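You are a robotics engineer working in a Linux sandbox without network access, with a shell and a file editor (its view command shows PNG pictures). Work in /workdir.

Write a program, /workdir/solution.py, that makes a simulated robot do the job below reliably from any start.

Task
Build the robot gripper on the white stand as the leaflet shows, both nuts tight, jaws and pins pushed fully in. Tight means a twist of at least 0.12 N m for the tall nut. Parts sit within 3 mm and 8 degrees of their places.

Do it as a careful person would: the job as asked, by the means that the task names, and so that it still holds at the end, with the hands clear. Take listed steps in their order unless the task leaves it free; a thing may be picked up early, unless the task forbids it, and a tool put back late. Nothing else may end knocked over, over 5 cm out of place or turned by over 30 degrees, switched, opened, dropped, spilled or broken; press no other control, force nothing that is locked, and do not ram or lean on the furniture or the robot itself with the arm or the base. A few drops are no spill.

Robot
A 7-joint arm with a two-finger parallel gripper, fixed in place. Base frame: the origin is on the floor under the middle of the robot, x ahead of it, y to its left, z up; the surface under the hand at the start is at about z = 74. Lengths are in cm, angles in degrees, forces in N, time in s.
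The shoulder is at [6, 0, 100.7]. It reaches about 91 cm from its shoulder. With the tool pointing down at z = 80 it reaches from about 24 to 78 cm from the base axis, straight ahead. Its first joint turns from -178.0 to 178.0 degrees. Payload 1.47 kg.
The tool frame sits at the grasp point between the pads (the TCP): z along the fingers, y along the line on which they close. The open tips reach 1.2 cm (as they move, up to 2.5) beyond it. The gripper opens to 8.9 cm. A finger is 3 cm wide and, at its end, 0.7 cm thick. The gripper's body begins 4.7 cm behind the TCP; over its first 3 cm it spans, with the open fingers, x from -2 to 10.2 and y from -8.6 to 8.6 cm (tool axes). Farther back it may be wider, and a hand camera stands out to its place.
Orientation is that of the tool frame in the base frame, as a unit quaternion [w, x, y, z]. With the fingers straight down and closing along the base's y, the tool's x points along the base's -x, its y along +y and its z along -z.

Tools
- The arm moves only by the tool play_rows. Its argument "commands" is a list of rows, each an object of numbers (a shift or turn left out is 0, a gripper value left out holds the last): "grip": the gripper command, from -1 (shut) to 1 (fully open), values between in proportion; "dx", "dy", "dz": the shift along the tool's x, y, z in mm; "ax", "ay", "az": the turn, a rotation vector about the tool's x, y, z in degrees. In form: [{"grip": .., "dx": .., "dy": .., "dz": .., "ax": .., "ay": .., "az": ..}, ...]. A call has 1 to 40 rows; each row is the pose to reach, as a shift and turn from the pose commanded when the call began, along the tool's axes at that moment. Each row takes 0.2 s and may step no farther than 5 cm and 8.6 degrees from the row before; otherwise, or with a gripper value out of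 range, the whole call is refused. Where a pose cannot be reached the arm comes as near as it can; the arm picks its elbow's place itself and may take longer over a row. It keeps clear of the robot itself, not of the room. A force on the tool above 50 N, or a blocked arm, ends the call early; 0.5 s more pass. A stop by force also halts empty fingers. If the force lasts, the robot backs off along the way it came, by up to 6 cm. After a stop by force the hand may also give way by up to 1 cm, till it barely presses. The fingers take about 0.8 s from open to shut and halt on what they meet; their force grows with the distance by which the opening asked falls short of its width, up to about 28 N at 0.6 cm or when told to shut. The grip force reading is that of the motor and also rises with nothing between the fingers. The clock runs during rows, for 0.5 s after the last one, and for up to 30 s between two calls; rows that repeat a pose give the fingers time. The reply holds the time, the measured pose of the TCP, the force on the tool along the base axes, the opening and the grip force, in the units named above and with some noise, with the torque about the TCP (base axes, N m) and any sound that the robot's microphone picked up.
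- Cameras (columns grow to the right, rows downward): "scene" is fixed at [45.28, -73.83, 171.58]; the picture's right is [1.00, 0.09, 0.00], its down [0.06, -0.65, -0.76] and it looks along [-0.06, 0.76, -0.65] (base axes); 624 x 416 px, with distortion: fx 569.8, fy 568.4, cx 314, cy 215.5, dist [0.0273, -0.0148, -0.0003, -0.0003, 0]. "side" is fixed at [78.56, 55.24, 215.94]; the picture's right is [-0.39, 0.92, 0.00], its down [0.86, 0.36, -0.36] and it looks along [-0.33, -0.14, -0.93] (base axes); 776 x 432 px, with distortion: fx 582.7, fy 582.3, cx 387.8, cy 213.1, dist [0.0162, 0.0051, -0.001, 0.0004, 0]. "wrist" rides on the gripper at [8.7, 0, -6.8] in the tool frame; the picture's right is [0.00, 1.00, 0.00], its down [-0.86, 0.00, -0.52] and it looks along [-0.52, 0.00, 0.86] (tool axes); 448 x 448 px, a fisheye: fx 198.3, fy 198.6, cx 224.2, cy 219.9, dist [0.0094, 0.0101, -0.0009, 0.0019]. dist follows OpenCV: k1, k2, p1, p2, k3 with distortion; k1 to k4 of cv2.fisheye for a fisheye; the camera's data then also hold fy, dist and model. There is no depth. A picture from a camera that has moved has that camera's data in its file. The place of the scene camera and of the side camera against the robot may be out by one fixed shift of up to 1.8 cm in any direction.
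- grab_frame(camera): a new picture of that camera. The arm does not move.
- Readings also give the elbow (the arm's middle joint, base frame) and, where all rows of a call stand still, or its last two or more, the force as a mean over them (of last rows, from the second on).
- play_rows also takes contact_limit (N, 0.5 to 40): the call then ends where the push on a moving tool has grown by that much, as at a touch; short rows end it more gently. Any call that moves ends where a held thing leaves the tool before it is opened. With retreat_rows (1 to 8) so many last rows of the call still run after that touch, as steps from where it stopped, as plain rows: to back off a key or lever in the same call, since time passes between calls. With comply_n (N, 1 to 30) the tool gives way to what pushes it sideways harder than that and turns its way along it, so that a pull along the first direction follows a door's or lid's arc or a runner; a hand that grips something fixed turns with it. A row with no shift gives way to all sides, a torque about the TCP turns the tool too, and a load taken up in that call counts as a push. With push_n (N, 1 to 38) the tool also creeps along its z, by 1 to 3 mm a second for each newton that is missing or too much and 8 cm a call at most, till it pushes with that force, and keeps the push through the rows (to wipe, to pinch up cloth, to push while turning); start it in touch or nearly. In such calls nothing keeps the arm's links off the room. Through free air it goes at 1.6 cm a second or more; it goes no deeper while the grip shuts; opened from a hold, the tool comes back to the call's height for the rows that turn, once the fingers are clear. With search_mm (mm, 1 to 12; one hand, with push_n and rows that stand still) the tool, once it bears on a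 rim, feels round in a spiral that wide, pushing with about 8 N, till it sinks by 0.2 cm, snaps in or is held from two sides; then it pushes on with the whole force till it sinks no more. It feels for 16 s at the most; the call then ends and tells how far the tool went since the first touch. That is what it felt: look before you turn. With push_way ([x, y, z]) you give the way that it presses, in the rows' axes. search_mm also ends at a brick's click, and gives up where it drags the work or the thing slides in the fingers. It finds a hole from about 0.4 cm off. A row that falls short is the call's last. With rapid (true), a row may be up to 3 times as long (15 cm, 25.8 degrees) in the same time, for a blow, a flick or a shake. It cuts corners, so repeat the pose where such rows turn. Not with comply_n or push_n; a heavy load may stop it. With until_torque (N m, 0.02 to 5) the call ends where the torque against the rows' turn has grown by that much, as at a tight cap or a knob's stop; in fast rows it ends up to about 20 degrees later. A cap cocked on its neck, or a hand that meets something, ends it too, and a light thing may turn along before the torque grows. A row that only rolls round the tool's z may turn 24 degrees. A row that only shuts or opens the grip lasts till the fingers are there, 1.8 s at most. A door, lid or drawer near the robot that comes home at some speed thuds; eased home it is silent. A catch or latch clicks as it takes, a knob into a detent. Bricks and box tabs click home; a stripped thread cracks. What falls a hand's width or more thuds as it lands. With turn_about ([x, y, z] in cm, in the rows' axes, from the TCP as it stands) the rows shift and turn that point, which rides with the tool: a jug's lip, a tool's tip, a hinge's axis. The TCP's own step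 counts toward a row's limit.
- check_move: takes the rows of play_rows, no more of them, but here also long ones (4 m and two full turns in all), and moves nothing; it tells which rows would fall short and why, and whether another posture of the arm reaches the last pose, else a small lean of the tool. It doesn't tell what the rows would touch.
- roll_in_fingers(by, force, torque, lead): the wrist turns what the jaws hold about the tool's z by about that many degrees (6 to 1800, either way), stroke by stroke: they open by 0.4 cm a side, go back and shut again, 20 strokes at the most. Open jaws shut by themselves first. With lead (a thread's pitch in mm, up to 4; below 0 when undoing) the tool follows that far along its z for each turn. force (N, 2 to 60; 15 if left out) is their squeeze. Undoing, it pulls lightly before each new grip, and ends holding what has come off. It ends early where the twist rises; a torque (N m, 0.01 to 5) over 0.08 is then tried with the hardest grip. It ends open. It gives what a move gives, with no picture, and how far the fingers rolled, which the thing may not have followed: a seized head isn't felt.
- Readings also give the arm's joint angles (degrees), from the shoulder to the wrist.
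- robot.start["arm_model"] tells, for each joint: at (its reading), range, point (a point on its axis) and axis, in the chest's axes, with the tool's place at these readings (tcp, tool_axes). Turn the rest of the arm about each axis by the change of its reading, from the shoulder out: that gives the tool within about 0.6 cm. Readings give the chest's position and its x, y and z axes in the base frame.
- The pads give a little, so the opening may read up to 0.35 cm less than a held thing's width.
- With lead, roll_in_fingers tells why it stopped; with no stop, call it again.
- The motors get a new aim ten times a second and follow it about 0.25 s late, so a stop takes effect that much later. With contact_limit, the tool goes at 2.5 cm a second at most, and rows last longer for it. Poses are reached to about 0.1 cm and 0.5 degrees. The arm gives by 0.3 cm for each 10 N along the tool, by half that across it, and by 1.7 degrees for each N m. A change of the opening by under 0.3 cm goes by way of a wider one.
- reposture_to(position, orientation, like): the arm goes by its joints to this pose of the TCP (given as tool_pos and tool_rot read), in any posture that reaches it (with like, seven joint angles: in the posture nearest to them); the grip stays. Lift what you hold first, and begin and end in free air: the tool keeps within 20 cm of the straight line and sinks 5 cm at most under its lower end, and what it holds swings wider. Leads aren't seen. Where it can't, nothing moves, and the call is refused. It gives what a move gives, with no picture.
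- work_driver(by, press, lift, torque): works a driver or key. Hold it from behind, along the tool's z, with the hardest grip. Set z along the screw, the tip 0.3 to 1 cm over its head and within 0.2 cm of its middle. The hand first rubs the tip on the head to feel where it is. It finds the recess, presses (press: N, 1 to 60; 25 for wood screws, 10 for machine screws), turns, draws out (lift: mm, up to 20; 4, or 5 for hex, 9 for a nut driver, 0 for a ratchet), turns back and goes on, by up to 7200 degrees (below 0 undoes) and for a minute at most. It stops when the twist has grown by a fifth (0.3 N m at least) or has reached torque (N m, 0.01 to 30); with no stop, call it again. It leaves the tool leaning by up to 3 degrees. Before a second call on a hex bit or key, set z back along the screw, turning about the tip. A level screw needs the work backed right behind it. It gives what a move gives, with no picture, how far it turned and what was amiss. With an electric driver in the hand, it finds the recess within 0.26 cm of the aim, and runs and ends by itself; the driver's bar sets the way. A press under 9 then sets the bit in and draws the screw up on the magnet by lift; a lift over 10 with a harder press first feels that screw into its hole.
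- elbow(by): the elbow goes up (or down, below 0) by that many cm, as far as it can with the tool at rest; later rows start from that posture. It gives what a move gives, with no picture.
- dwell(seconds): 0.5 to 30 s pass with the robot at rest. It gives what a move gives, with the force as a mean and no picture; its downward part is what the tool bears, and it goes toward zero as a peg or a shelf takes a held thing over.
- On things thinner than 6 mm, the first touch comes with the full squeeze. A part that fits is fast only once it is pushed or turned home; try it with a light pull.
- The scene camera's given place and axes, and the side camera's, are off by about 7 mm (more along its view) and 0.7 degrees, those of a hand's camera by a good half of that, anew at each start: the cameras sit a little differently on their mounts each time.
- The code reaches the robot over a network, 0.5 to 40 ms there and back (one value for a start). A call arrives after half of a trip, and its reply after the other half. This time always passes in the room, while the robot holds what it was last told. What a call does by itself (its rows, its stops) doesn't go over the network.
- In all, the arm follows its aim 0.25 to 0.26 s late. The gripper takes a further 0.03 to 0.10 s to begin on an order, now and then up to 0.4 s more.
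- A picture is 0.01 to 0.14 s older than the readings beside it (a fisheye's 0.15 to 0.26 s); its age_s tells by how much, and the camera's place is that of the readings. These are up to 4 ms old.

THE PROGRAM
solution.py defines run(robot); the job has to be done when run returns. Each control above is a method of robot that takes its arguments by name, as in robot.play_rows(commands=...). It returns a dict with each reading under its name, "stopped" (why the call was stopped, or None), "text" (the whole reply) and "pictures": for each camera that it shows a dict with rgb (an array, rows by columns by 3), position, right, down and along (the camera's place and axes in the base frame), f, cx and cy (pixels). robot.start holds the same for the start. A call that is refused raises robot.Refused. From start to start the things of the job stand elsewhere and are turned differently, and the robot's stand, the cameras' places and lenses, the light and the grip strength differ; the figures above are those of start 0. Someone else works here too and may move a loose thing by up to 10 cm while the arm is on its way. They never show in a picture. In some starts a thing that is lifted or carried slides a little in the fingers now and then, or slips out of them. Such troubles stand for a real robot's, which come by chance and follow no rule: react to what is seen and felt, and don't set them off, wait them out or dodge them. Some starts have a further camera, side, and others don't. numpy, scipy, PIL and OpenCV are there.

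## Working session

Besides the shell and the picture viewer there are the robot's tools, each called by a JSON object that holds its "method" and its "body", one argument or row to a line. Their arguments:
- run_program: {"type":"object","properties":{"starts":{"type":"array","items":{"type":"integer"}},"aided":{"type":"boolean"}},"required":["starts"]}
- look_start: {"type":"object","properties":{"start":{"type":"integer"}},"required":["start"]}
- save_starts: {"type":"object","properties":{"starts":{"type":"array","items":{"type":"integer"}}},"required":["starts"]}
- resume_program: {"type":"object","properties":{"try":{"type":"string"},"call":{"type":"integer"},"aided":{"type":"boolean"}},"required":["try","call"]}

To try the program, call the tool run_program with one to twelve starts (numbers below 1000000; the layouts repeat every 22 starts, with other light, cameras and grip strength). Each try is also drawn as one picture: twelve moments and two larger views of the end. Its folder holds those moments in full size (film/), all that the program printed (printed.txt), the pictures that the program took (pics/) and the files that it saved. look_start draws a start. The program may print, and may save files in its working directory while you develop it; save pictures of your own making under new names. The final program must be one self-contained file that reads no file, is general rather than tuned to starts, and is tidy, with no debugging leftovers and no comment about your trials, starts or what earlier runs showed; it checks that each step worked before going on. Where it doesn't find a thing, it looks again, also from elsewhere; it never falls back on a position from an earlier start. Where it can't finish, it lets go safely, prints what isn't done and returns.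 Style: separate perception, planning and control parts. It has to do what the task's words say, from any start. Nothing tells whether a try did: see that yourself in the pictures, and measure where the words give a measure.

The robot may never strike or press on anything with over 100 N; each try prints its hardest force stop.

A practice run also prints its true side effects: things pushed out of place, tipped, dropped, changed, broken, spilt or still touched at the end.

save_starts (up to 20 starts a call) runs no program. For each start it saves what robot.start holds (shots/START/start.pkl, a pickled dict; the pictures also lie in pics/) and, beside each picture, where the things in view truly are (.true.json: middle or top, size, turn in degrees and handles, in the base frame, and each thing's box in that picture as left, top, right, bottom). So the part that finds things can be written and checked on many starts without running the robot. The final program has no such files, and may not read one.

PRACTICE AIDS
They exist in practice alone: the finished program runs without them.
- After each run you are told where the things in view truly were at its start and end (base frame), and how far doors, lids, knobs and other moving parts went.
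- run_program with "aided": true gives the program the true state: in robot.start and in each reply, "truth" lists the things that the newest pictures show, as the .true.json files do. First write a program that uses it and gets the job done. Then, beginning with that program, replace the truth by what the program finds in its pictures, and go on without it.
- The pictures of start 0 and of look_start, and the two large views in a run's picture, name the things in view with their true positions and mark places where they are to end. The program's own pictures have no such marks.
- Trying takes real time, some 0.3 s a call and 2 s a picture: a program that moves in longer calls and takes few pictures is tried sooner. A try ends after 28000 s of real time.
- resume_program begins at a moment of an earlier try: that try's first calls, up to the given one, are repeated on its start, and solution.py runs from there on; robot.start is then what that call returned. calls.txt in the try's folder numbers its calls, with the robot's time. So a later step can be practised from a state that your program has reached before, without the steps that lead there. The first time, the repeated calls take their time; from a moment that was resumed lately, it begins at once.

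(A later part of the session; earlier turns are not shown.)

{"method": "run_program", "body": {
  "starts": [3003,3004,3005,3006,3007,3008,3009,3010,3011,3012,3013]
}}

```text
start 3003: the program ran to its end; ended at 2101 s after 1261 calls; force stops 0; side effects: none; picture: runs/029_start3003/film.png
truly, at the start (base frame, cm): adapter plate middle [62.1, 23.2, 74.5], turned -53.0 degrees; flat gasket middle [50.1, 8.3, 75.4], turned -106.0 degrees; gripper housing middle [46.4, 22.0, 76.6], turned 89.0 degrees; return spring middle [33.1, -4.6, 74.8], turned -146.0 degrees; gripper piston middle [57.1, -16.8, 75.7], turned -107.0 degrees; piston sensor middle [60.8, 7.6, 74.8], turned 86.0 degrees; jaw guide middle [59.0, -58.2, 75.0], turned -98.0 degrees; base jaw middle [61.3, -10.1, 76.0], turned -145.0 degrees; gripper finger middle [62.8, -37.6, 77.1], turned 97.0 degrees; locking pin middle [41.2, 4.4, 75.5], turned -141.0 degrees; finger pad middle [44.9, -22.7, 75.8], turned 31.0 degrees; base jaw middle [51.5, -43.2, 76.8], turned 26.0 degrees; gripper finger middle [33.5, -54.7, 75.0], turned -1.0 degrees; locking pin middle [55.6, -6.5, 74.7], turned 57.0 degrees; finger pad middle [47.5, -54.0, 75.0], turned 169.0 degrees; tall nut middle [29.8, -16.4, 75.3], turned -178.0 degrees
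truly, at the end (base frame, cm): adapter plate middle [47.1, -12.0, 77.5], turned -90.0 degrees; flat gasket middle [47.1, -12.0, 78.2], turned 90.0 degrees; gripper housing middle [47.0, -13.1, 80.1], turned -90.0 degrees; return spring middle [46.9, -12.0, 79.7], turned -149.0 degrees; gripper piston middle [47.0, -12.0, 82.3], turned -101.0 degrees; piston sensor middle [44.2, -15.7, 80.9], turned 158.0 degrees; jaw guide middle [46.9, -12.0, 82.9], turned -90.0 degrees; base jaw middle [47.0, -14.2, 84.6], turned 90.0 degrees; gripper finger middle [47.0, -14.3, 88.0], turned -90.0 degrees; locking pin middle [46.4, -9.6, 85.7], turned -91.0 degrees; finger pad middle [47.0, -13.7, 90.4], turned -90.0 degrees; base jaw middle [47.0, -9.6, 84.6], turned -90.0 degrees; gripper finger middle [47.0, -9.6, 88.0], turned 90.0 degrees; locking pin middle [46.4, -14.2, 85.7], turned -90.0 degrees; finger pad middle [47.0, -10.2, 90.4], turned 90.0 degrees; tall nut middle [44.0, -12.0, 83.9], turned -49.0 degrees
housing: the part has slipped out of the fingers
housing: the part has slipped out of the fingers
front nut: the part has slipped out of the fingers
left jaw: the part has slipped out of the fingers
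left finger: the part has slipped out of the fingers
The gripper is built.

start 3004: the program ran to its end; ended at 1788 s after 1018 calls; force stops 0; side effects: none; picture: runs/029_start3004/film.png
truly, at the start (base frame, cm): adapter plate middle [36.6, 49.7, 75.3], turned -57.0 degrees; flat gasket middle [26.4, 53.3, 75.6], turned -67.0 degrees; gripper housing middle [24.7, 71.4, 76.5], turned -131.0 degrees; return spring middle [36.0, 22.8, 74.8], turned -20.0 degrees; gripper piston middle [50.9, 45.8, 75.7], turned -14.0 degrees; piston sensor middle [32.1, 32.3, 76.2], turned 28.0 degrees; jaw guide middle [62.4, 30.2, 75.8], turned 95.0 degrees; base jaw middle [24.6, 33.0, 76.0], turned -176.0 degrees; gripper finger middle [83.1, 12.9, 75.1], turned -30.0 degrees; locking pin middle [65.6, 15.4, 75.5], turned 71.0 degrees; finger pad middle [48.1, 22.8, 75.8], turned 34.0 degrees; base jaw middle [55.8, 13.1, 76.8], turned 79.0 degrees; gripper finger middle [62.6, 9.9, 77.9], turned 104.0 degrees; locking pin middle [75.8, 16.1, 75.5], turned -67.0 degrees; finger pad middle [57.8, 19.8, 75.8], turned 164.0 degrees; tall nut middle [50.3, 4.8, 75.3], turned -164.0 degrees
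truly, at the end (base frame, cm): adapter plate middle [45.3, 35.4, 77.5], turned -45.0 degrees; flat gasket middle [45.3, 35.4, 78.2], turned -45.0 degrees; gripper housing middle [46.1, 34.7, 80.1], turned -44.0 degrees; return spring middle [45.3, 35.4, 79.7], turned -21.0 degrees; gripper piston middle [45.3, 35.4, 82.2], turned -11.0 degrees; piston sensor middle [46.0, 30.9, 80.9], turned -75.0 degrees; jaw guide middle [45.3, 35.3, 82.9], turned -45.0 degrees; base jaw middle [43.6, 37.0, 84.6], turned 135.0 degrees; gripper finger middle [43.7, 37.0, 88.0], turned 135.0 degrees; locking pin middle [46.4, 33.3, 85.7], turned -45.0 degrees; finger pad middle [46.5, 34.2, 90.4], turned -46.0 degrees; base jaw middle [46.9, 33.8, 84.6], turned -45.0 degrees; gripper finger middle [46.9, 33.8, 88.0], turned -45.0 degrees; locking pin middle [43.2, 36.6, 85.7], turned -44.0 degrees; finger pad middle [44.1, 36.7, 90.4], turned 135.0 degrees; tall nut middle [43.1, 33.2, 83.9], turned -145.0 degrees
housing: the housing is not where it was seen
left finger: the finger has been moved
The gripper is built.

start 3005: the program ran to its end; ended at 1740 s after 983 calls; force stops 0; side effects: none; picture: runs/029_start3005/film.png
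truly, at the start (base frame, cm): adapter plate middle [13.7, 59.0, 74.5], turned 2.0 degrees; flat gasket middle [-15.8, 49.4, 75.8], turned 0.0 degrees; gripper housing middle [-24.9, 39.7, 76.6], turned 21.0 degrees; return spring middle [0.6, 35.4, 74.8], turned -96.0 degrees; gripper piston middle [-9.2, 52.5, 76.5], turned -63.0 degrees; piston sensor middle [-3.9, 46.5, 77.0], turned 74.0 degrees; jaw guide middle [36.1, 44.4, 75.8], turned 103.0 degrees; base jaw middle [15.0, 44.2, 76.0], turned 102.0 degrees; gripper finger middle [7.0, 60.5, 77.1], turned -50.0 degrees; locking pin middle [1.0, 52.0, 75.7], turned 2.0 degrees; finger pad middle [31.3, 57.1, 75.8], turned 86.0 degrees; base jaw middle [8.3, 37.5, 76.0], turned -69.0 degrees; gripper finger middle [45.5, 38.7, 77.9], turned -159.0 degrees; locking pin middle [51.5, 33.1, 74.7], turned -129.0 degrees; finger pad middle [39.9, 54.1, 75.8], turned 53.0 degrees; tall nut middle [28.1, 29.2, 75.3], turned -96.0 degrees
truly, at the end (base frame, cm): adapter plate middle [7.0, 47.0, 77.5], turned 180.0 degrees; flat gasket middle [7.0, 47.0, 78.2], turned 180.0 degrees; gripper housing middle [8.1, 47.0, 80.1], turned 0.0 degrees; return spring middle [7.1, 47.0, 79.8], turned -103.0 degrees; gripper piston middle [7.0, 47.0, 82.3], turned -80.0 degrees; piston sensor middle [10.6, 44.3, 80.9], turned -27.0 degrees; jaw guide middle [7.0, 47.1, 82.9], turned 180.0 degrees; base jaw middle [4.6, 47.1, 84.6], turned 180.0 degrees; gripper finger middle [9.3, 47.1, 88.0], turned -1.0 degrees; locking pin middle [9.3, 46.5, 85.7], turned 0.0 degrees; finger pad middle [8.7, 47.1, 90.4], turned -1.0 degrees; base jaw middle [9.3, 47.1, 84.6], turned -1.0 degrees; gripper finger middle [4.6, 47.1,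 88.0], turned 180.0 degrees; locking pin middle [4.6, 46.5, 85.7], turned 0.0 degrees; finger pad middle [5.2, 47.1, 90.4], turned 179.0 degrees; tall nut middle [7.0, 50.0, 83.9], turned -81.0 degrees
jaw guide: the guide has been moved
jaw guide: the guide is not where it was seen
The gripper is built.

start 3006: the program ran to its end; ended at 1804 s after 1006 calls; force stops 0; side effects: none; picture: runs/029_start3006/film.png
truly, at the start (base frame, cm): adapter plate middle [11.8, 39.8, 74.5], turned 180.0 degrees; flat gasket middle [23.6, 55.9, 75.8], turned -29.0 degrees; gripper housing middle [16.0, 61.0, 76.6], turned -137.0 degrees; return spring middle [44.4, 34.2, 75.8], turned -30.0 degrees; gripper piston middle [33.2, 27.3, 75.7], turned -3.0 degrees; piston sensor middle [18.3, 35.8, 76.2], turned -152.0 degrees; jaw guide middle [38.9, 44.9, 75.7], turned 153.0 degrees; base jaw middle [43.1, 28.7, 76.0], turned 62.0 degrees; gripper finger middle [47.1, 35.2, 75.2], turned -158.0 degrees; locking pin middle [25.5, 46.9, 75.5], turned -1.0 degrees; finger pad middle [58.0, -4.6, 75.0], turned -118.0 degrees; base jaw middle [59.0, 13.1, 76.8], turned 106.0 degrees; gripper finger middle [53.9, 6.4, 77.9], turned 31.0 degrees; locking pin middle [35.4, 21.5, 74.7], turned 131.0 degrees; finger pad middle [73.9, 7.7, 75.0], turned 91.0 degrees; tall nut middle [42.5, 5.0, 75.3], turned -85.0 degrees
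truly, at the end (base frame, cm): adapter plate middle [38.2, 35.4, 77.5], turned 135.0 degrees; flat gasket middle [38.2, 35.4, 78.2], turned -45.0 degrees; gripper housing middle [39.0, 34.6, 80.1], turned -46.0 degrees; return spring middle [38.3, 35.4, 79.7], turned 33.0 degrees; gripper piston middle [38.2, 35.4, 82.3], turned -1.0 degrees; piston sensor middle [38.8, 30.9, 80.9], turned 98.0 degrees; jaw guide middle [38.2, 35.4, 82.9], turned 135.0 degrees; base jaw middle [39.8, 33.8, 84.6], turned -45.0 degrees; gripper finger middle [39.8, 33.9, 88.0], turned -45.0 degrees; locking pin middle [36.1, 36.7, 85.7], turned -45.0 degrees; finger pad middle [39.4, 34.3, 90.4], turned -45.0 degrees; base jaw middle [36.5, 37.2, 84.6], turned -45.0 degrees; gripper finger middle [36.5, 37.2, 88.0], turned 135.0 degrees; locking pin middle [39.4, 33.4, 85.7], turned -45.0 degrees; finger pad middle [36.9, 36.8, 90.4], turned 135.0 degrees; tall nut middle [36.1, 33.2, 83.9], turned -68.0 degrees
adapter plate: the adapter has been moved
adapter plate: the adapter is not where it was seen
The gripper is built.

start 3007: the program ran to its end; ended at 2110 s after 1222 calls; force stops 0; side effects: none; picture: runs/029_start3007/film.png
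truly, at the start (base frame, cm): adapter plate middle [45.3, 37.7, 75.2], turned -95.0 degrees; flat gasket middle [49.9, 54.5, 75.7], turned -88.0 degrees; gripper housing middle [49.9, 64.3, 76.6], turned -82.0 degrees; return spring middle [58.2, 34.9, 74.8], turned -61.0 degrees; gripper piston middle [32.0, 33.8, 75.7], turned -140.0 degrees; piston sensor middle [61.9, 45.3, 76.2], turned -94.0 degrees; jaw guide middle [54.1, 18.6, 75.9], turned -38.0 degrees; base jaw middle [32.1, 39.6, 76.0], turned -33.0 degrees; gripper finger middle [29.2, 10.1, 75.1], turned 141.0 degrees; locking pin middle [36.7, 24.7, 74.7], turned -173.0 degrees; finger pad middle [59.7, 5.3, 75.0], turned 160.0 degrees; base jaw middle [36.8, -4.5, 76.8], turned 113.0 degrees; gripper finger middle [68.9, 0.2, 77.1], turned 9.0 degrees; locking pin middle [32.6, -13.4, 74.7], turned -141.0 degrees; finger pad middle [40.2, 21.1, 75.4], turned 104.0 degrees; tall nut middle [61.3, -3.0, 75.3], turned -96.0 degrees
truly, at the end (base frame, cm): adapter plate middle [47.0, 28.0, 77.5], turned -90.0 degrees; flat gasket middle [47.0, 28.0, 78.2], turned -90.0 degrees; gripper housing middle [47.0, 27.0, 80.1], turned -90.0 degrees; return spring middle [47.0, 28.1, 79.7], turned -43.0 degrees; gripper piston middle [47.0, 28.0, 82.2], turned -161.0 degrees; piston sensor middle [44.3, 24.5, 80.9], turned -59.0 degrees; jaw guide middle [47.0, 28.0, 82.9], turned 90.0 degrees; base jaw middle [47.0, 25.7, 84.6], turned 89.0 degrees; gripper finger middle [47.0, 25.7, 88.0], turned -91.0 degrees; locking pin middle [46.4, 25.7, 85.7], turned -89.0 degrees; finger pad middle [47.1, 29.8, 90.4], turned 90.0 degrees; base jaw middle [47.0, 30.4, 84.6], turned -90.0 degrees; gripper finger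 middle [47.1, 30.4, 88.0], turned 90.0 degrees; locking pin middle [46.4, 30.4, 85.7], turned -89.0 degrees; finger pad middle [47.0, 26.3, 90.4], turned -91.0 degrees; tall nut middle [44.0, 28.0, 83.9], turned -79.0 degrees
spring: the spring has been moved
spring: the spring is not where it was seen
left jaw: the part has slid too far in the fingers
right pad: the part has slipped out of the fingers
The gripper is built.

start 3008: the program ran to its end; ended at 1869 s after 1030 calls; force stops 0; side effects: none; picture: runs/029_start3008/film.png
truly, at the start (base frame, cm): adapter plate middle [45.2, 42.0, 75.1], turned -70.0 degrees; flat gasket middle [54.3, 29.4, 75.4], turned -101.0 degrees; gripper housing middle [70.3, 41.7, 76.3], turned 82.0 degrees; return spring middle [49.4, 3.4, 74.8], turned -121.0 degrees; gripper piston middle [41.2, 4.0, 75.7], turned 106.0 degrees; piston sensor middle [66.5, 11.1, 76.2], turned 65.0 degrees; jaw guide middle [60.4, -16.9, 75.8], turned -150.0 degrees; base jaw middle [47.8, -26.8, 76.8], turned 171.0 degrees; gripper finger middle [49.1, -31.0, 77.9], turned 169.0 degrees; locking pin middle [40.0, -30.6, 74.7], turned 171.0 degrees; finger pad middle [57.3, -26.9, 75.8], turned -85.0 degrees; base jaw middle [41.8, 10.9, 76.0], turned 15.0 degrees; gripper finger middle [65.9, -34.8, 75.1], turned -34.0 degrees; locking pin middle [60.0, 16.2, 74.7], turned -80.0 degrees; finger pad middle [53.7, -39.0, 75.0], turned -162.0 degrees; tall nut middle [70.6, 16.5, 75.3], turned 73.0 degrees
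truly, at the end (base frame, cm): adapter plate middle [57.1, 8.0, 77.5], turned -90.0 degrees; flat gasket middle [57.0, 8.0, 78.2], turned -90.0 degrees; gripper housing middle [57.0, 6.9, 80.1], turned -90.0 degrees; return spring middle [57.2, 8.0, 79.7], turned -107.0 degrees; gripper piston middle [57.0, 8.0, 82.2], turned 111.0 degrees; piston sensor middle [54.3, 4.5, 80.9], turned 139.0 degrees; jaw guide middle [57.0, 7.9, 82.9], turned -90.0 degrees; base jaw middle [57.0, 10.3, 84.6], turned 90.0 degrees; gripper finger middle [57.1, 5.7, 88.0], turned -90.0 degrees; locking pin middle [56.4, 10.3, 85.7], turned -74.0 degrees; finger pad middle [57.1, 6.3, 90.4], turned -90.0 degrees; base jaw middle [57.0, 5.7, 84.6], turned 90.0 degrees; gripper finger middle [57.1, 10.3, 88.0], turned 90.0 degrees; locking pin middle [56.4, 5.7, 85.7], turned 94.0 degrees; finger pad middle [57.1, 9.8, 90.4], turned 90.0 degrees; tall nut middle [54.0, 8.0, 83.9], turned 53.0 degrees
right jaw: the jaw has been moved
right jaw: the jaw is not where it was seen
left finger: the finger is not where it was seen
The gripper is built.

start 3009: the program ran to its end; ended at 1788 s after 970 calls; force stops 0; side effects: none; picture: runs/029_start3009/film.png
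truly, at the start (base frame, cm): adapter plate middle [34.6, 21.0, 74.5], turned 115.0 degrees; flat gasket middle [34.9, 45.5, 75.8], turned -45.0 degrees; gripper housing middle [41.1, 38.5, 76.6], turned 113.0 degrees; return spring middle [38.9, 10.8, 74.8], turned 141.0 degrees; gripper piston middle [12.2, 51.8, 75.7], turned -178.0 degrees; piston sensor middle [48.4, 45.7, 76.2], turned -128.0 degrees; jaw guide middle [68.4, 7.8, 75.8], turned 128.0 degrees; base jaw middle [47.7, 15.9, 76.6], turned -167.0 degrees; gripper finger middle [81.2, 18.5, 77.1], turned -67.0 degrees; locking pin middle [56.1, 23.2, 75.3], turned 46.0 degrees; finger pad middle [55.4, 8.0, 75.8], turned -87.0 degrees; base jaw middle [61.8, 24.7, 76.5], turned 167.0 degrees; gripper finger middle [84.3, -3.7, 77.1], turned 101.0 degrees; locking pin middle [49.0, 32.3, 75.3], turned 136.0 degrees; finger pad middle [49.8, 4.5, 75.8], turned 175.0 degrees; tall nut middle [47.8, -1.6, 75.3], turned -30.0 degrees
truly, at the end (base frame, cm): adapter plate middle [48.8, 24.8, 77.5], turned 135.0 degrees; flat gasket middle [48.8, 24.8, 78.2], turned -45.0 degrees; gripper housing middle [49.6, 24.0, 80.1], turned -45.0 degrees; return spring middle [48.7, 24.9, 79.7], turned 153.0 degrees; gripper piston middle [48.8, 24.8, 82.2], turned 124.0 degrees; piston sensor middle [49.5, 20.3, 80.9], turned 150.0 degrees; jaw guide middle [48.8, 24.7, 82.9], turned 135.0 degrees; base jaw middle [50.4, 23.2, 84.6], turned -45.0 degrees; gripper finger middle [50.5, 23.2, 88.0], turned -45.0 degrees; locking pin middle [50.0, 22.7, 85.7], turned -43.0 degrees; finger pad middle [50.1, 23.6, 90.4], turned -45.0 degrees; base jaw middle [47.2, 26.5, 84.6], turned -45.0 degrees; gripper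 finger middle [47.2, 26.5, 88.0], turned 135.0 degrees; locking pin middle [46.8, 26.0, 85.7], turned -46.0 degrees; finger pad middle [47.6, 26.1, 90.4], turned 134.0 degrees; tall nut middle [50.9, 26.9, 83.9], turned -16.0 degrees
The gripper is built.

start 3010: the program ran to its end; ended at 1736 s after 974 calls; force stops 0; side effects: none; picture: runs/029_start3010/film.png
truly, at the start (base frame, cm): adapter plate middle [43.6, -31.0, 75.3], turned 112.0 degrees; flat gasket middle [51.0, 13.0, 75.8], turned -76.0 degrees; gripper housing middle [52.7, 25.8, 76.6], turned -178.0 degrees; return spring middle [42.1, 19.8, 75.6], turned 128.0 degrees; gripper piston middle [33.0, 12.2, 75.7], turned 65.0 degrees; piston sensor middle [61.8, 7.9, 76.2], turned 179.0 degrees; jaw guide middle [38.3, 0.2, 75.7], turned 130.0 degrees; base jaw middle [50.9, -51.5, 76.8], turned 170.0 degrees; gripper finger middle [34.7, -56.7, 77.1], turned -32.0 degrees; locking pin middle [35.5, -11.8, 74.7], turned 179.0 degrees; finger pad middle [30.1, -49.7, 75.0], turned -130.0 degrees; base jaw middle [31.0, -27.4, 76.5], turned -153.0 degrees; gripper finger middle [52.0, -36.1, 77.9], turned 56.0 degrees; locking pin middle [55.2, -7.4, 74.7], turned -151.0 degrees; finger pad middle [29.6, -32.2, 75.0], turned 35.0 degrees; tall nut middle [53.0, -31.6, 76.1], turned 17.0 degrees
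truly, at the end (base frame, cm): adapter plate middle [47.0, -12.0, 77.5], turned 90.0 degrees; flat gasket middle [47.0, -12.0, 78.2], turned -90.0 degrees; gripper housing middle [47.0, -13.1, 80.1], turned -90.0 degrees; return spring middle [46.9, -12.0, 79.7], turned 58.0 degrees; gripper piston middle [47.0, -12.0, 82.3], turned 34.0 degrees; piston sensor middle [44.3, -15.7, 80.9], turned 82.0 degrees; jaw guide middle [47.0, -12.1, 82.9], turned 90.0 degrees; base jaw middle [47.1, -9.7, 84.6], turned 90.0 degrees; gripper finger middle [47.1, -9.6, 88.0], turned 90.0 degrees; locking pin middle [46.5, -9.6, 85.7], turned 95.0 degrees; finger pad middle [47.1, -10.2, 90.4], turned 90.0 degrees; base jaw middle [47.0, -14.3, 84.6], turned -91.0 degrees; gripper finger middle [47.0, -14.3, 88.0], turned -91.0 degrees; locking pin middle [46.4, -14.3, 85.7], turned -89.0 degrees; finger pad middle [47.1, -13.7, 90.4], turned -91.0 degrees; tall nut middle [50.0, -12.0, 83.9], turned 24.0 degrees
right pin: the pin has been moved
right pin: the pin is not where it was seen
The gripper is built.

start 3011: the program ran to its end; ended at 1698 s after 925 calls; force stops 0; side effects: none; picture: runs/029_start3011/film.png
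truly, at the start (base frame, cm): adapter plate middle [58.8, 1.5, 75.1], turned -10.0 degrees; flat gasket middle [51.6, 11.0, 75.8], turned -88.0 degrees; gripper housing middle [52.8, 30.8, 76.2], turned 116.0 degrees; return spring middle [38.4, 22.9, 75.6], turned -42.0 degrees; gripper piston middle [37.2, 2.9, 76.5], turned 21.0 degrees; piston sensor middle [47.8, 20.3, 77.0], turned -153.0 degrees; jaw guide middle [48.7, -30.7, 75.8], turned 164.0 degrees; base jaw middle [33.0, -46.8, 76.8], turned -125.0 degrees; gripper finger middle [30.9, -41.3, 77.1], turned -136.0 degrees; locking pin middle [35.2, -15.6, 74.7], turned -80.0 degrees; finger pad middle [46.0, -49.4, 75.8], turned 93.0 degrees; base jaw middle [56.3, -12.6, 76.0], turned 163.0 degrees; gripper finger middle [30.1, -33.6, 77.1], turned 140.0 degrees; locking pin middle [61.3, -39.2, 74.7], turned -170.0 degrees; finger pad middle [30.5, -13.0, 75.0], turned -173.0 degrees; tall nut middle [27.8, -29.3, 75.3], turned 102.0 degrees
truly, at the end (base frame, cm): adapter plate middle [47.0, -12.0, 77.5], turned -90.0 degrees; flat gasket middle [47.0, -12.0, 78.2], turned 90.0 degrees; gripper housing middle [47.1, -13.1, 80.1], turned -90.0 degrees; return spring middle [47.2, -12.0, 79.7], turned -110.0 degrees; gripper piston middle [47.0, -12.0, 82.2], turned 10.0 degrees; piston sensor middle [44.4, -15.6, 80.9], turned 92.0 degrees; jaw guide middle [47.0, -12.0, 82.9], turned 90.0 degrees; base jaw middle [47.1, -9.7, 84.6], turned 90.0 degrees; gripper finger middle [47.1, -9.7, 88.0], turned 90.0 degrees; locking pin middle [46.4, -14.3, 85.7], turned -89.0 degrees; finger pad middle [47.1, -10.2, 90.4], turned 90.0 degrees; base jaw middle [47.0, -14.3, 84.6], turned -91.0 degrees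; gripper finger middle [47.1, -14.3, 88.0], turned -91.0 degrees; locking pin middle [46.4, -9.7, 85.7], turned -91.0 degrees; finger pad middle [47.0, -13.7, 90.4], turned -91.0 degrees; tall nut middle [44.0, -12.0, 83.9], turned 121.0 degrees
clearing the stand: the jaw is not where it was seen
The gripper is built.

start 3012: the program ran to its end; ended at 1710 s after 971 calls; force stops 0; side effects: none; picture: runs/029_start3012/film.png
truly, at the start (base frame, cm): adapter plate middle [34.2, 3.0, 75.0], turned -64.0 degrees; flat gasket middle [48.5, 15.6, 75.7], turned -93.0 degrees; gripper housing middle [37.8, 28.1, 76.6], turned 95.0 degrees; return spring middle [39.9, -23.5, 75.6], turned -22.0 degrees; gripper piston middle [52.2, -14.5, 76.2], turned -127.0 degrees; piston sensor middle [47.7, 10.3, 77.0], turned -32.0 degrees; jaw guide middle [49.5, -29.0, 75.8], turned -86.0 degrees; base jaw middle [34.2, -5.6, 76.0], turned 69.0 degrees; gripper finger middle [60.4, -1.0, 77.1], turned -9.0 degrees; locking pin middle [50.3, -39.4, 75.5], turned 26.0 degrees; finger pad middle [33.5, -10.9, 75.0], turned -97.0 degrees; base jaw middle [54.2, -4.6, 76.5], turned 131.0 degrees; gripper finger middle [28.8, -47.7, 75.0], turned -66.0 degrees; locking pin middle [30.3, -38.2, 74.7], turned 47.0 degrees; finger pad middle [72.9, -32.3, 75.0], turned -98.0 degrees; tall nut middle [51.8, -18.5, 76.1], turned -46.0 degrees
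truly, at the end (base frame, cm): adapter plate middle [47.0, -7.0, 77.5], turned -90.0 degrees; flat gasket middle [47.0, -7.0, 78.2], turned 90.0 degrees; gripper housing middle [47.0, -8.1, 80.1], turned -90.0 degrees; gripper piston middle [47.0, -7.0, 82.3], turned -13.0 degrees; piston sensor middle [44.3, -10.7, 80.9], turned -131.0 degrees; jaw guide middle [47.1, -7.0, 82.9], turned -90.0 degrees; base jaw middle [47.1, -4.6, 84.6], turned -90.0 degrees; gripper finger middle [47.1, -9.3, 88.0], turned -90.0 degrees; locking pin middle [46.5, -9.3, 85.7], turned -88.0 degrees; finger pad middle [47.1, -8.7, 90.4], turned -90.0 degrees; base jaw middle [47.1, -9.2, 84.6], turned 90.0 degrees; gripper finger middle [47.1, -4.6, 88.0], turned 90.0 degrees; locking pin middle [46.4, -4.6, 85.7], turned -91.0 degrees; finger pad middle [47.1, -5.2, 90.4], turned 90.0 degrees; tall nut middle [44.0, -7.0, 83.9], turned -61.0 degrees; tall nut middle [50.0, -7.0, 83.9], turned -30.0 degrees
The gripper is built.

start 3013: the program ran to its end; ended at 1798 s after 1002 calls; force stops 0; side effects: none; picture: runs/029_start3013/film.png
truly, at the start (base frame, cm): adapter plate middle [13.2, 45.8, 75.3], turned 14.0 degrees; flat gasket middle [32.9, 44.7, 75.4], turned -66.0 degrees; gripper housing middle [27.7, 58.2, 76.6], turned 74.0 degrees; return spring middle [23.1, 27.5, 74.8], turned 53.0 degrees; gripper piston middle [7.9, 58.2, 75.7], turned -138.0 degrees; piston sensor middle [43.8, 22.4, 77.2], turned -154.0 degrees; jaw guide middle [34.6, 19.6, 75.0], turned 109.0 degrees; base jaw middle [61.4, 7.1, 76.8], turned -38.0 degrees; gripper finger middle [61.6, 15.7, 77.9], turned -177.0 degrees; locking pin middle [42.9,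 37.9, 74.7], turned -66.0 degrees; finger pad middle [45.6, 13.4, 75.8], turned 11.0 degrees; base jaw middle [54.1, 33.6, 76.0], turned 176.0 degrees; gripper finger middle [44.1, 6.7, 77.1], turned -54.0 degrees; locking pin middle [59.9, -7.1, 75.0], turned -6.0 degrees; finger pad middle [72.2, 24.3, 75.0], turned -89.0 degrees; tall nut middle [51.0, 12.6, 76.1], turned 139.0 degrees
truly, at the end (base frame, cm): adapter plate middle [45.3, 28.3, 77.5], turned -45.0 degrees; flat gasket middle [45.3, 28.3, 78.2], turned -45.0 degrees; gripper housing middle [46.1, 27.5, 80.1], turned -45.0 degrees; return spring middle [45.4, 28.4, 79.7], turned 31.0 degrees; gripper piston middle [45.2, 28.3, 82.3], turned 157.0 degrees; piston sensor middle [46.0, 23.8, 80.9], turned -81.0 degrees; jaw guide middle [45.2, 28.3, 82.9], turned -45.0 degrees; base jaw middle [43.5, 30.0, 84.6], turned -45.0 degrees; gripper finger middle [46.9, 26.7, 88.0], turned -45.0 degrees; locking pin middle [46.4, 26.3, 85.7], turned -40.0 degrees; finger pad middle [46.5, 27.2, 90.4], turned -45.0 degrees; base jaw middle [46.9, 26.7, 84.6], turned 135.0 degrees; gripper finger middle [43.5, 30.1, 88.0], turned 135.0 degrees; locking pin middle [43.1, 29.6, 85.7], turned -47.0 degrees; finger pad middle [43.9, 29.6, 90.4], turned 135.0 degrees; tall nut middle [43.1, 26.2, 83.9], turned 116.0 degrees
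The gripper is built.
```

View /workdir/runs/029_start3012/film.png

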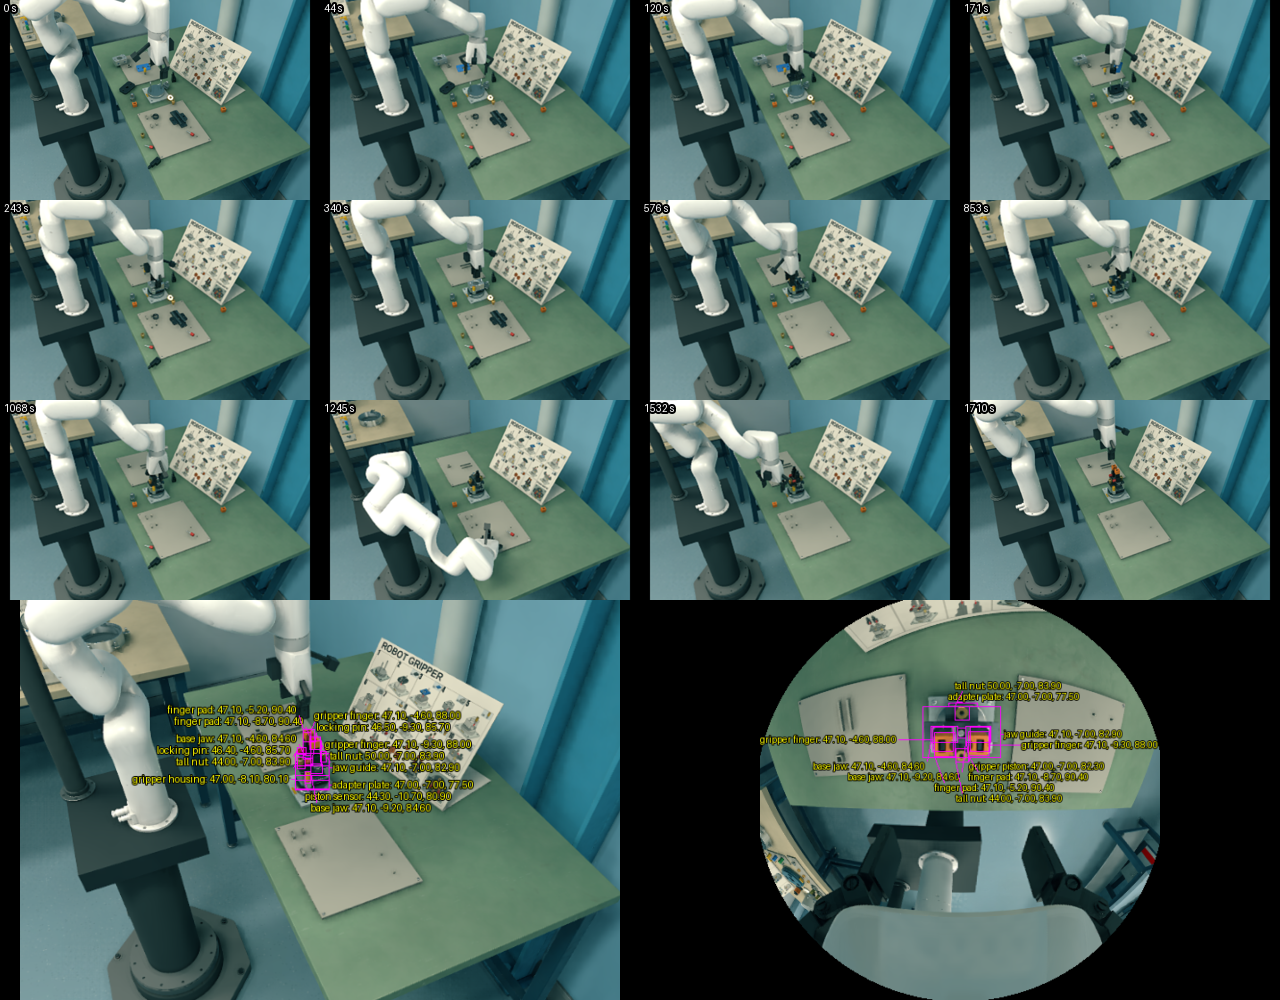

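```bash
cd /workdir; ls runs/029_start3012 runs/029_start3012/film; ls runs/029_start3012/pics | wc -l; head -5 runs/029_start3012/calls.txt; cat dev/zoom.py; df -h . | tail -1
```

```text
runs/029_start3012:
calls.txt
film
film.png
pics
printed.txt
solution.py

runs/029_start3012/film:
00_0s.png
01_44s.png
02_120s.png
03_171s.png
04_243s.png
05_340s.png
06_576s.png
07_853s.png
08_1068s.png
09_1245s.png
10_1532s.png
11_1710s.png
358
1 7.1 s reposture_to
2 8.1 s dwell
3 8.1 s grab_frame
4 9.5 s reposture_to
5 10.5 s dwell
# zoom.py RUN_startN x y z [from to] : crops of the nearest wrist pictures round a point
import sys,glob,cv2,numpy as np,json
from lib import *
run=sys.argv[1];p=np.array(list(map(float,sys.argv[2:5])))
a,b=(int(sys.argv[5]),int(sys.argv[6])) if len(sys.argv)>5 else (0,10**6)
n=int(sys.argv[7]) if len(sys.argv)>7 else 8
half=float(sys.argv[8]) if len(sys.argv)>8 else 4
fs=sorted(glob.glob(f'/workdir/runs/{run}/pics/*_wrist.png'),key=lambda f:int(f.split('/')[-1].split('_')[0]))
c=[]
for f in fs:
    i=int(f.split('/')[-1].split('_')[0])
    if not a<=i<=b: continue
    j=json.load(open(f[:-3]+'json'))
    d=p-j['position']
    if d@j['along']/np.linalg.norm(d)>0.6: c.append((np.linalg.norm(d),i,f,j))
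c=sorted(sorted(c,key=lambda x:x[0])[:n],key=lambda x:x[1])
ims=[]
for d,i,f,j in c:
    j['rgb']=cv2.imread(f)[...,::-1]
    v=View(j);px=v.project(p);h=half*198/d
    M=np.array([[150/h,0,150-px[0]*150/h],[0,150/h,150-px[1]*150/h]])
    im=cv2.warpAffine(cv2.imread(f),M,(300,300),flags=cv2.INTER_CUBIC)
    cv2.putText(im,f"{i} d{d:.0f}",(4,16),0,.5,(0,255,255),1);ims.append(im)
while len(ims)%4:ims.append(ims[0]*0)
cv2.imwrite('/workdir/pics/v.png',np.vstack([np.hstack(ims[i:i+4]) for i in range(0,len(ims),4)]))
/dev/vda        252G  9.8G   72G  13% /
```

```bash
cd /workdir/dev; ls ../runs/029_start3012/pics | head -4; python3 zoom.py 029_start3012 47 -7 81 0 75 16 6
```

```text
000_scene.json
000_scene.png
000_side.json
000_side.png
```

View /workdir/pics/v.png

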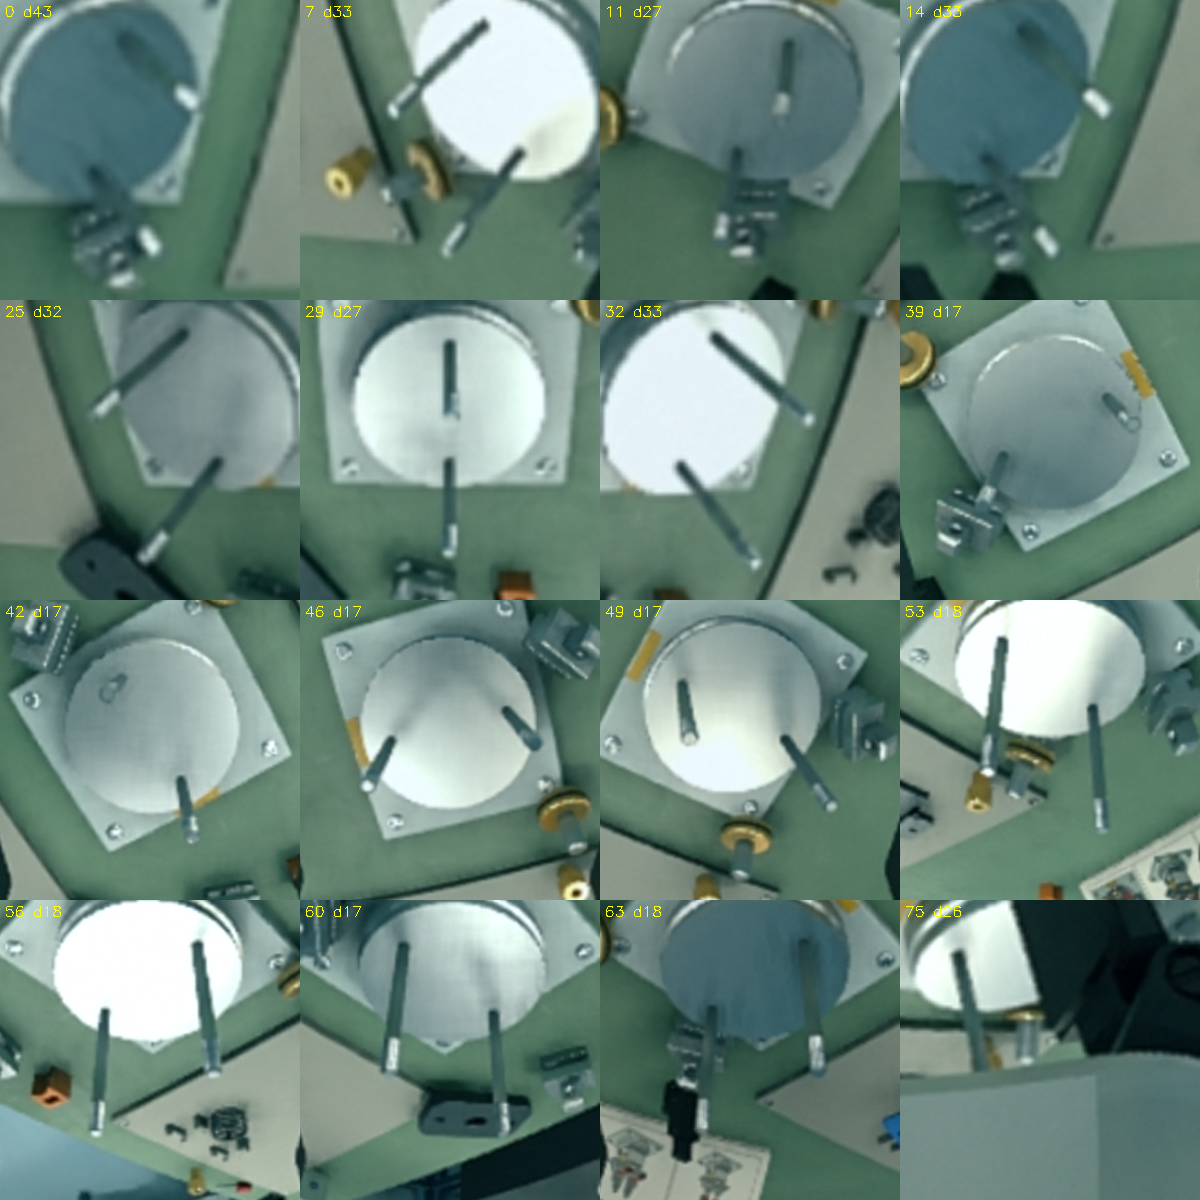

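```bash
cd /workdir/dev; python3 zoom.py 029_start3012 47 -7 81 205 310 16 6
```

```text
(no output)
```

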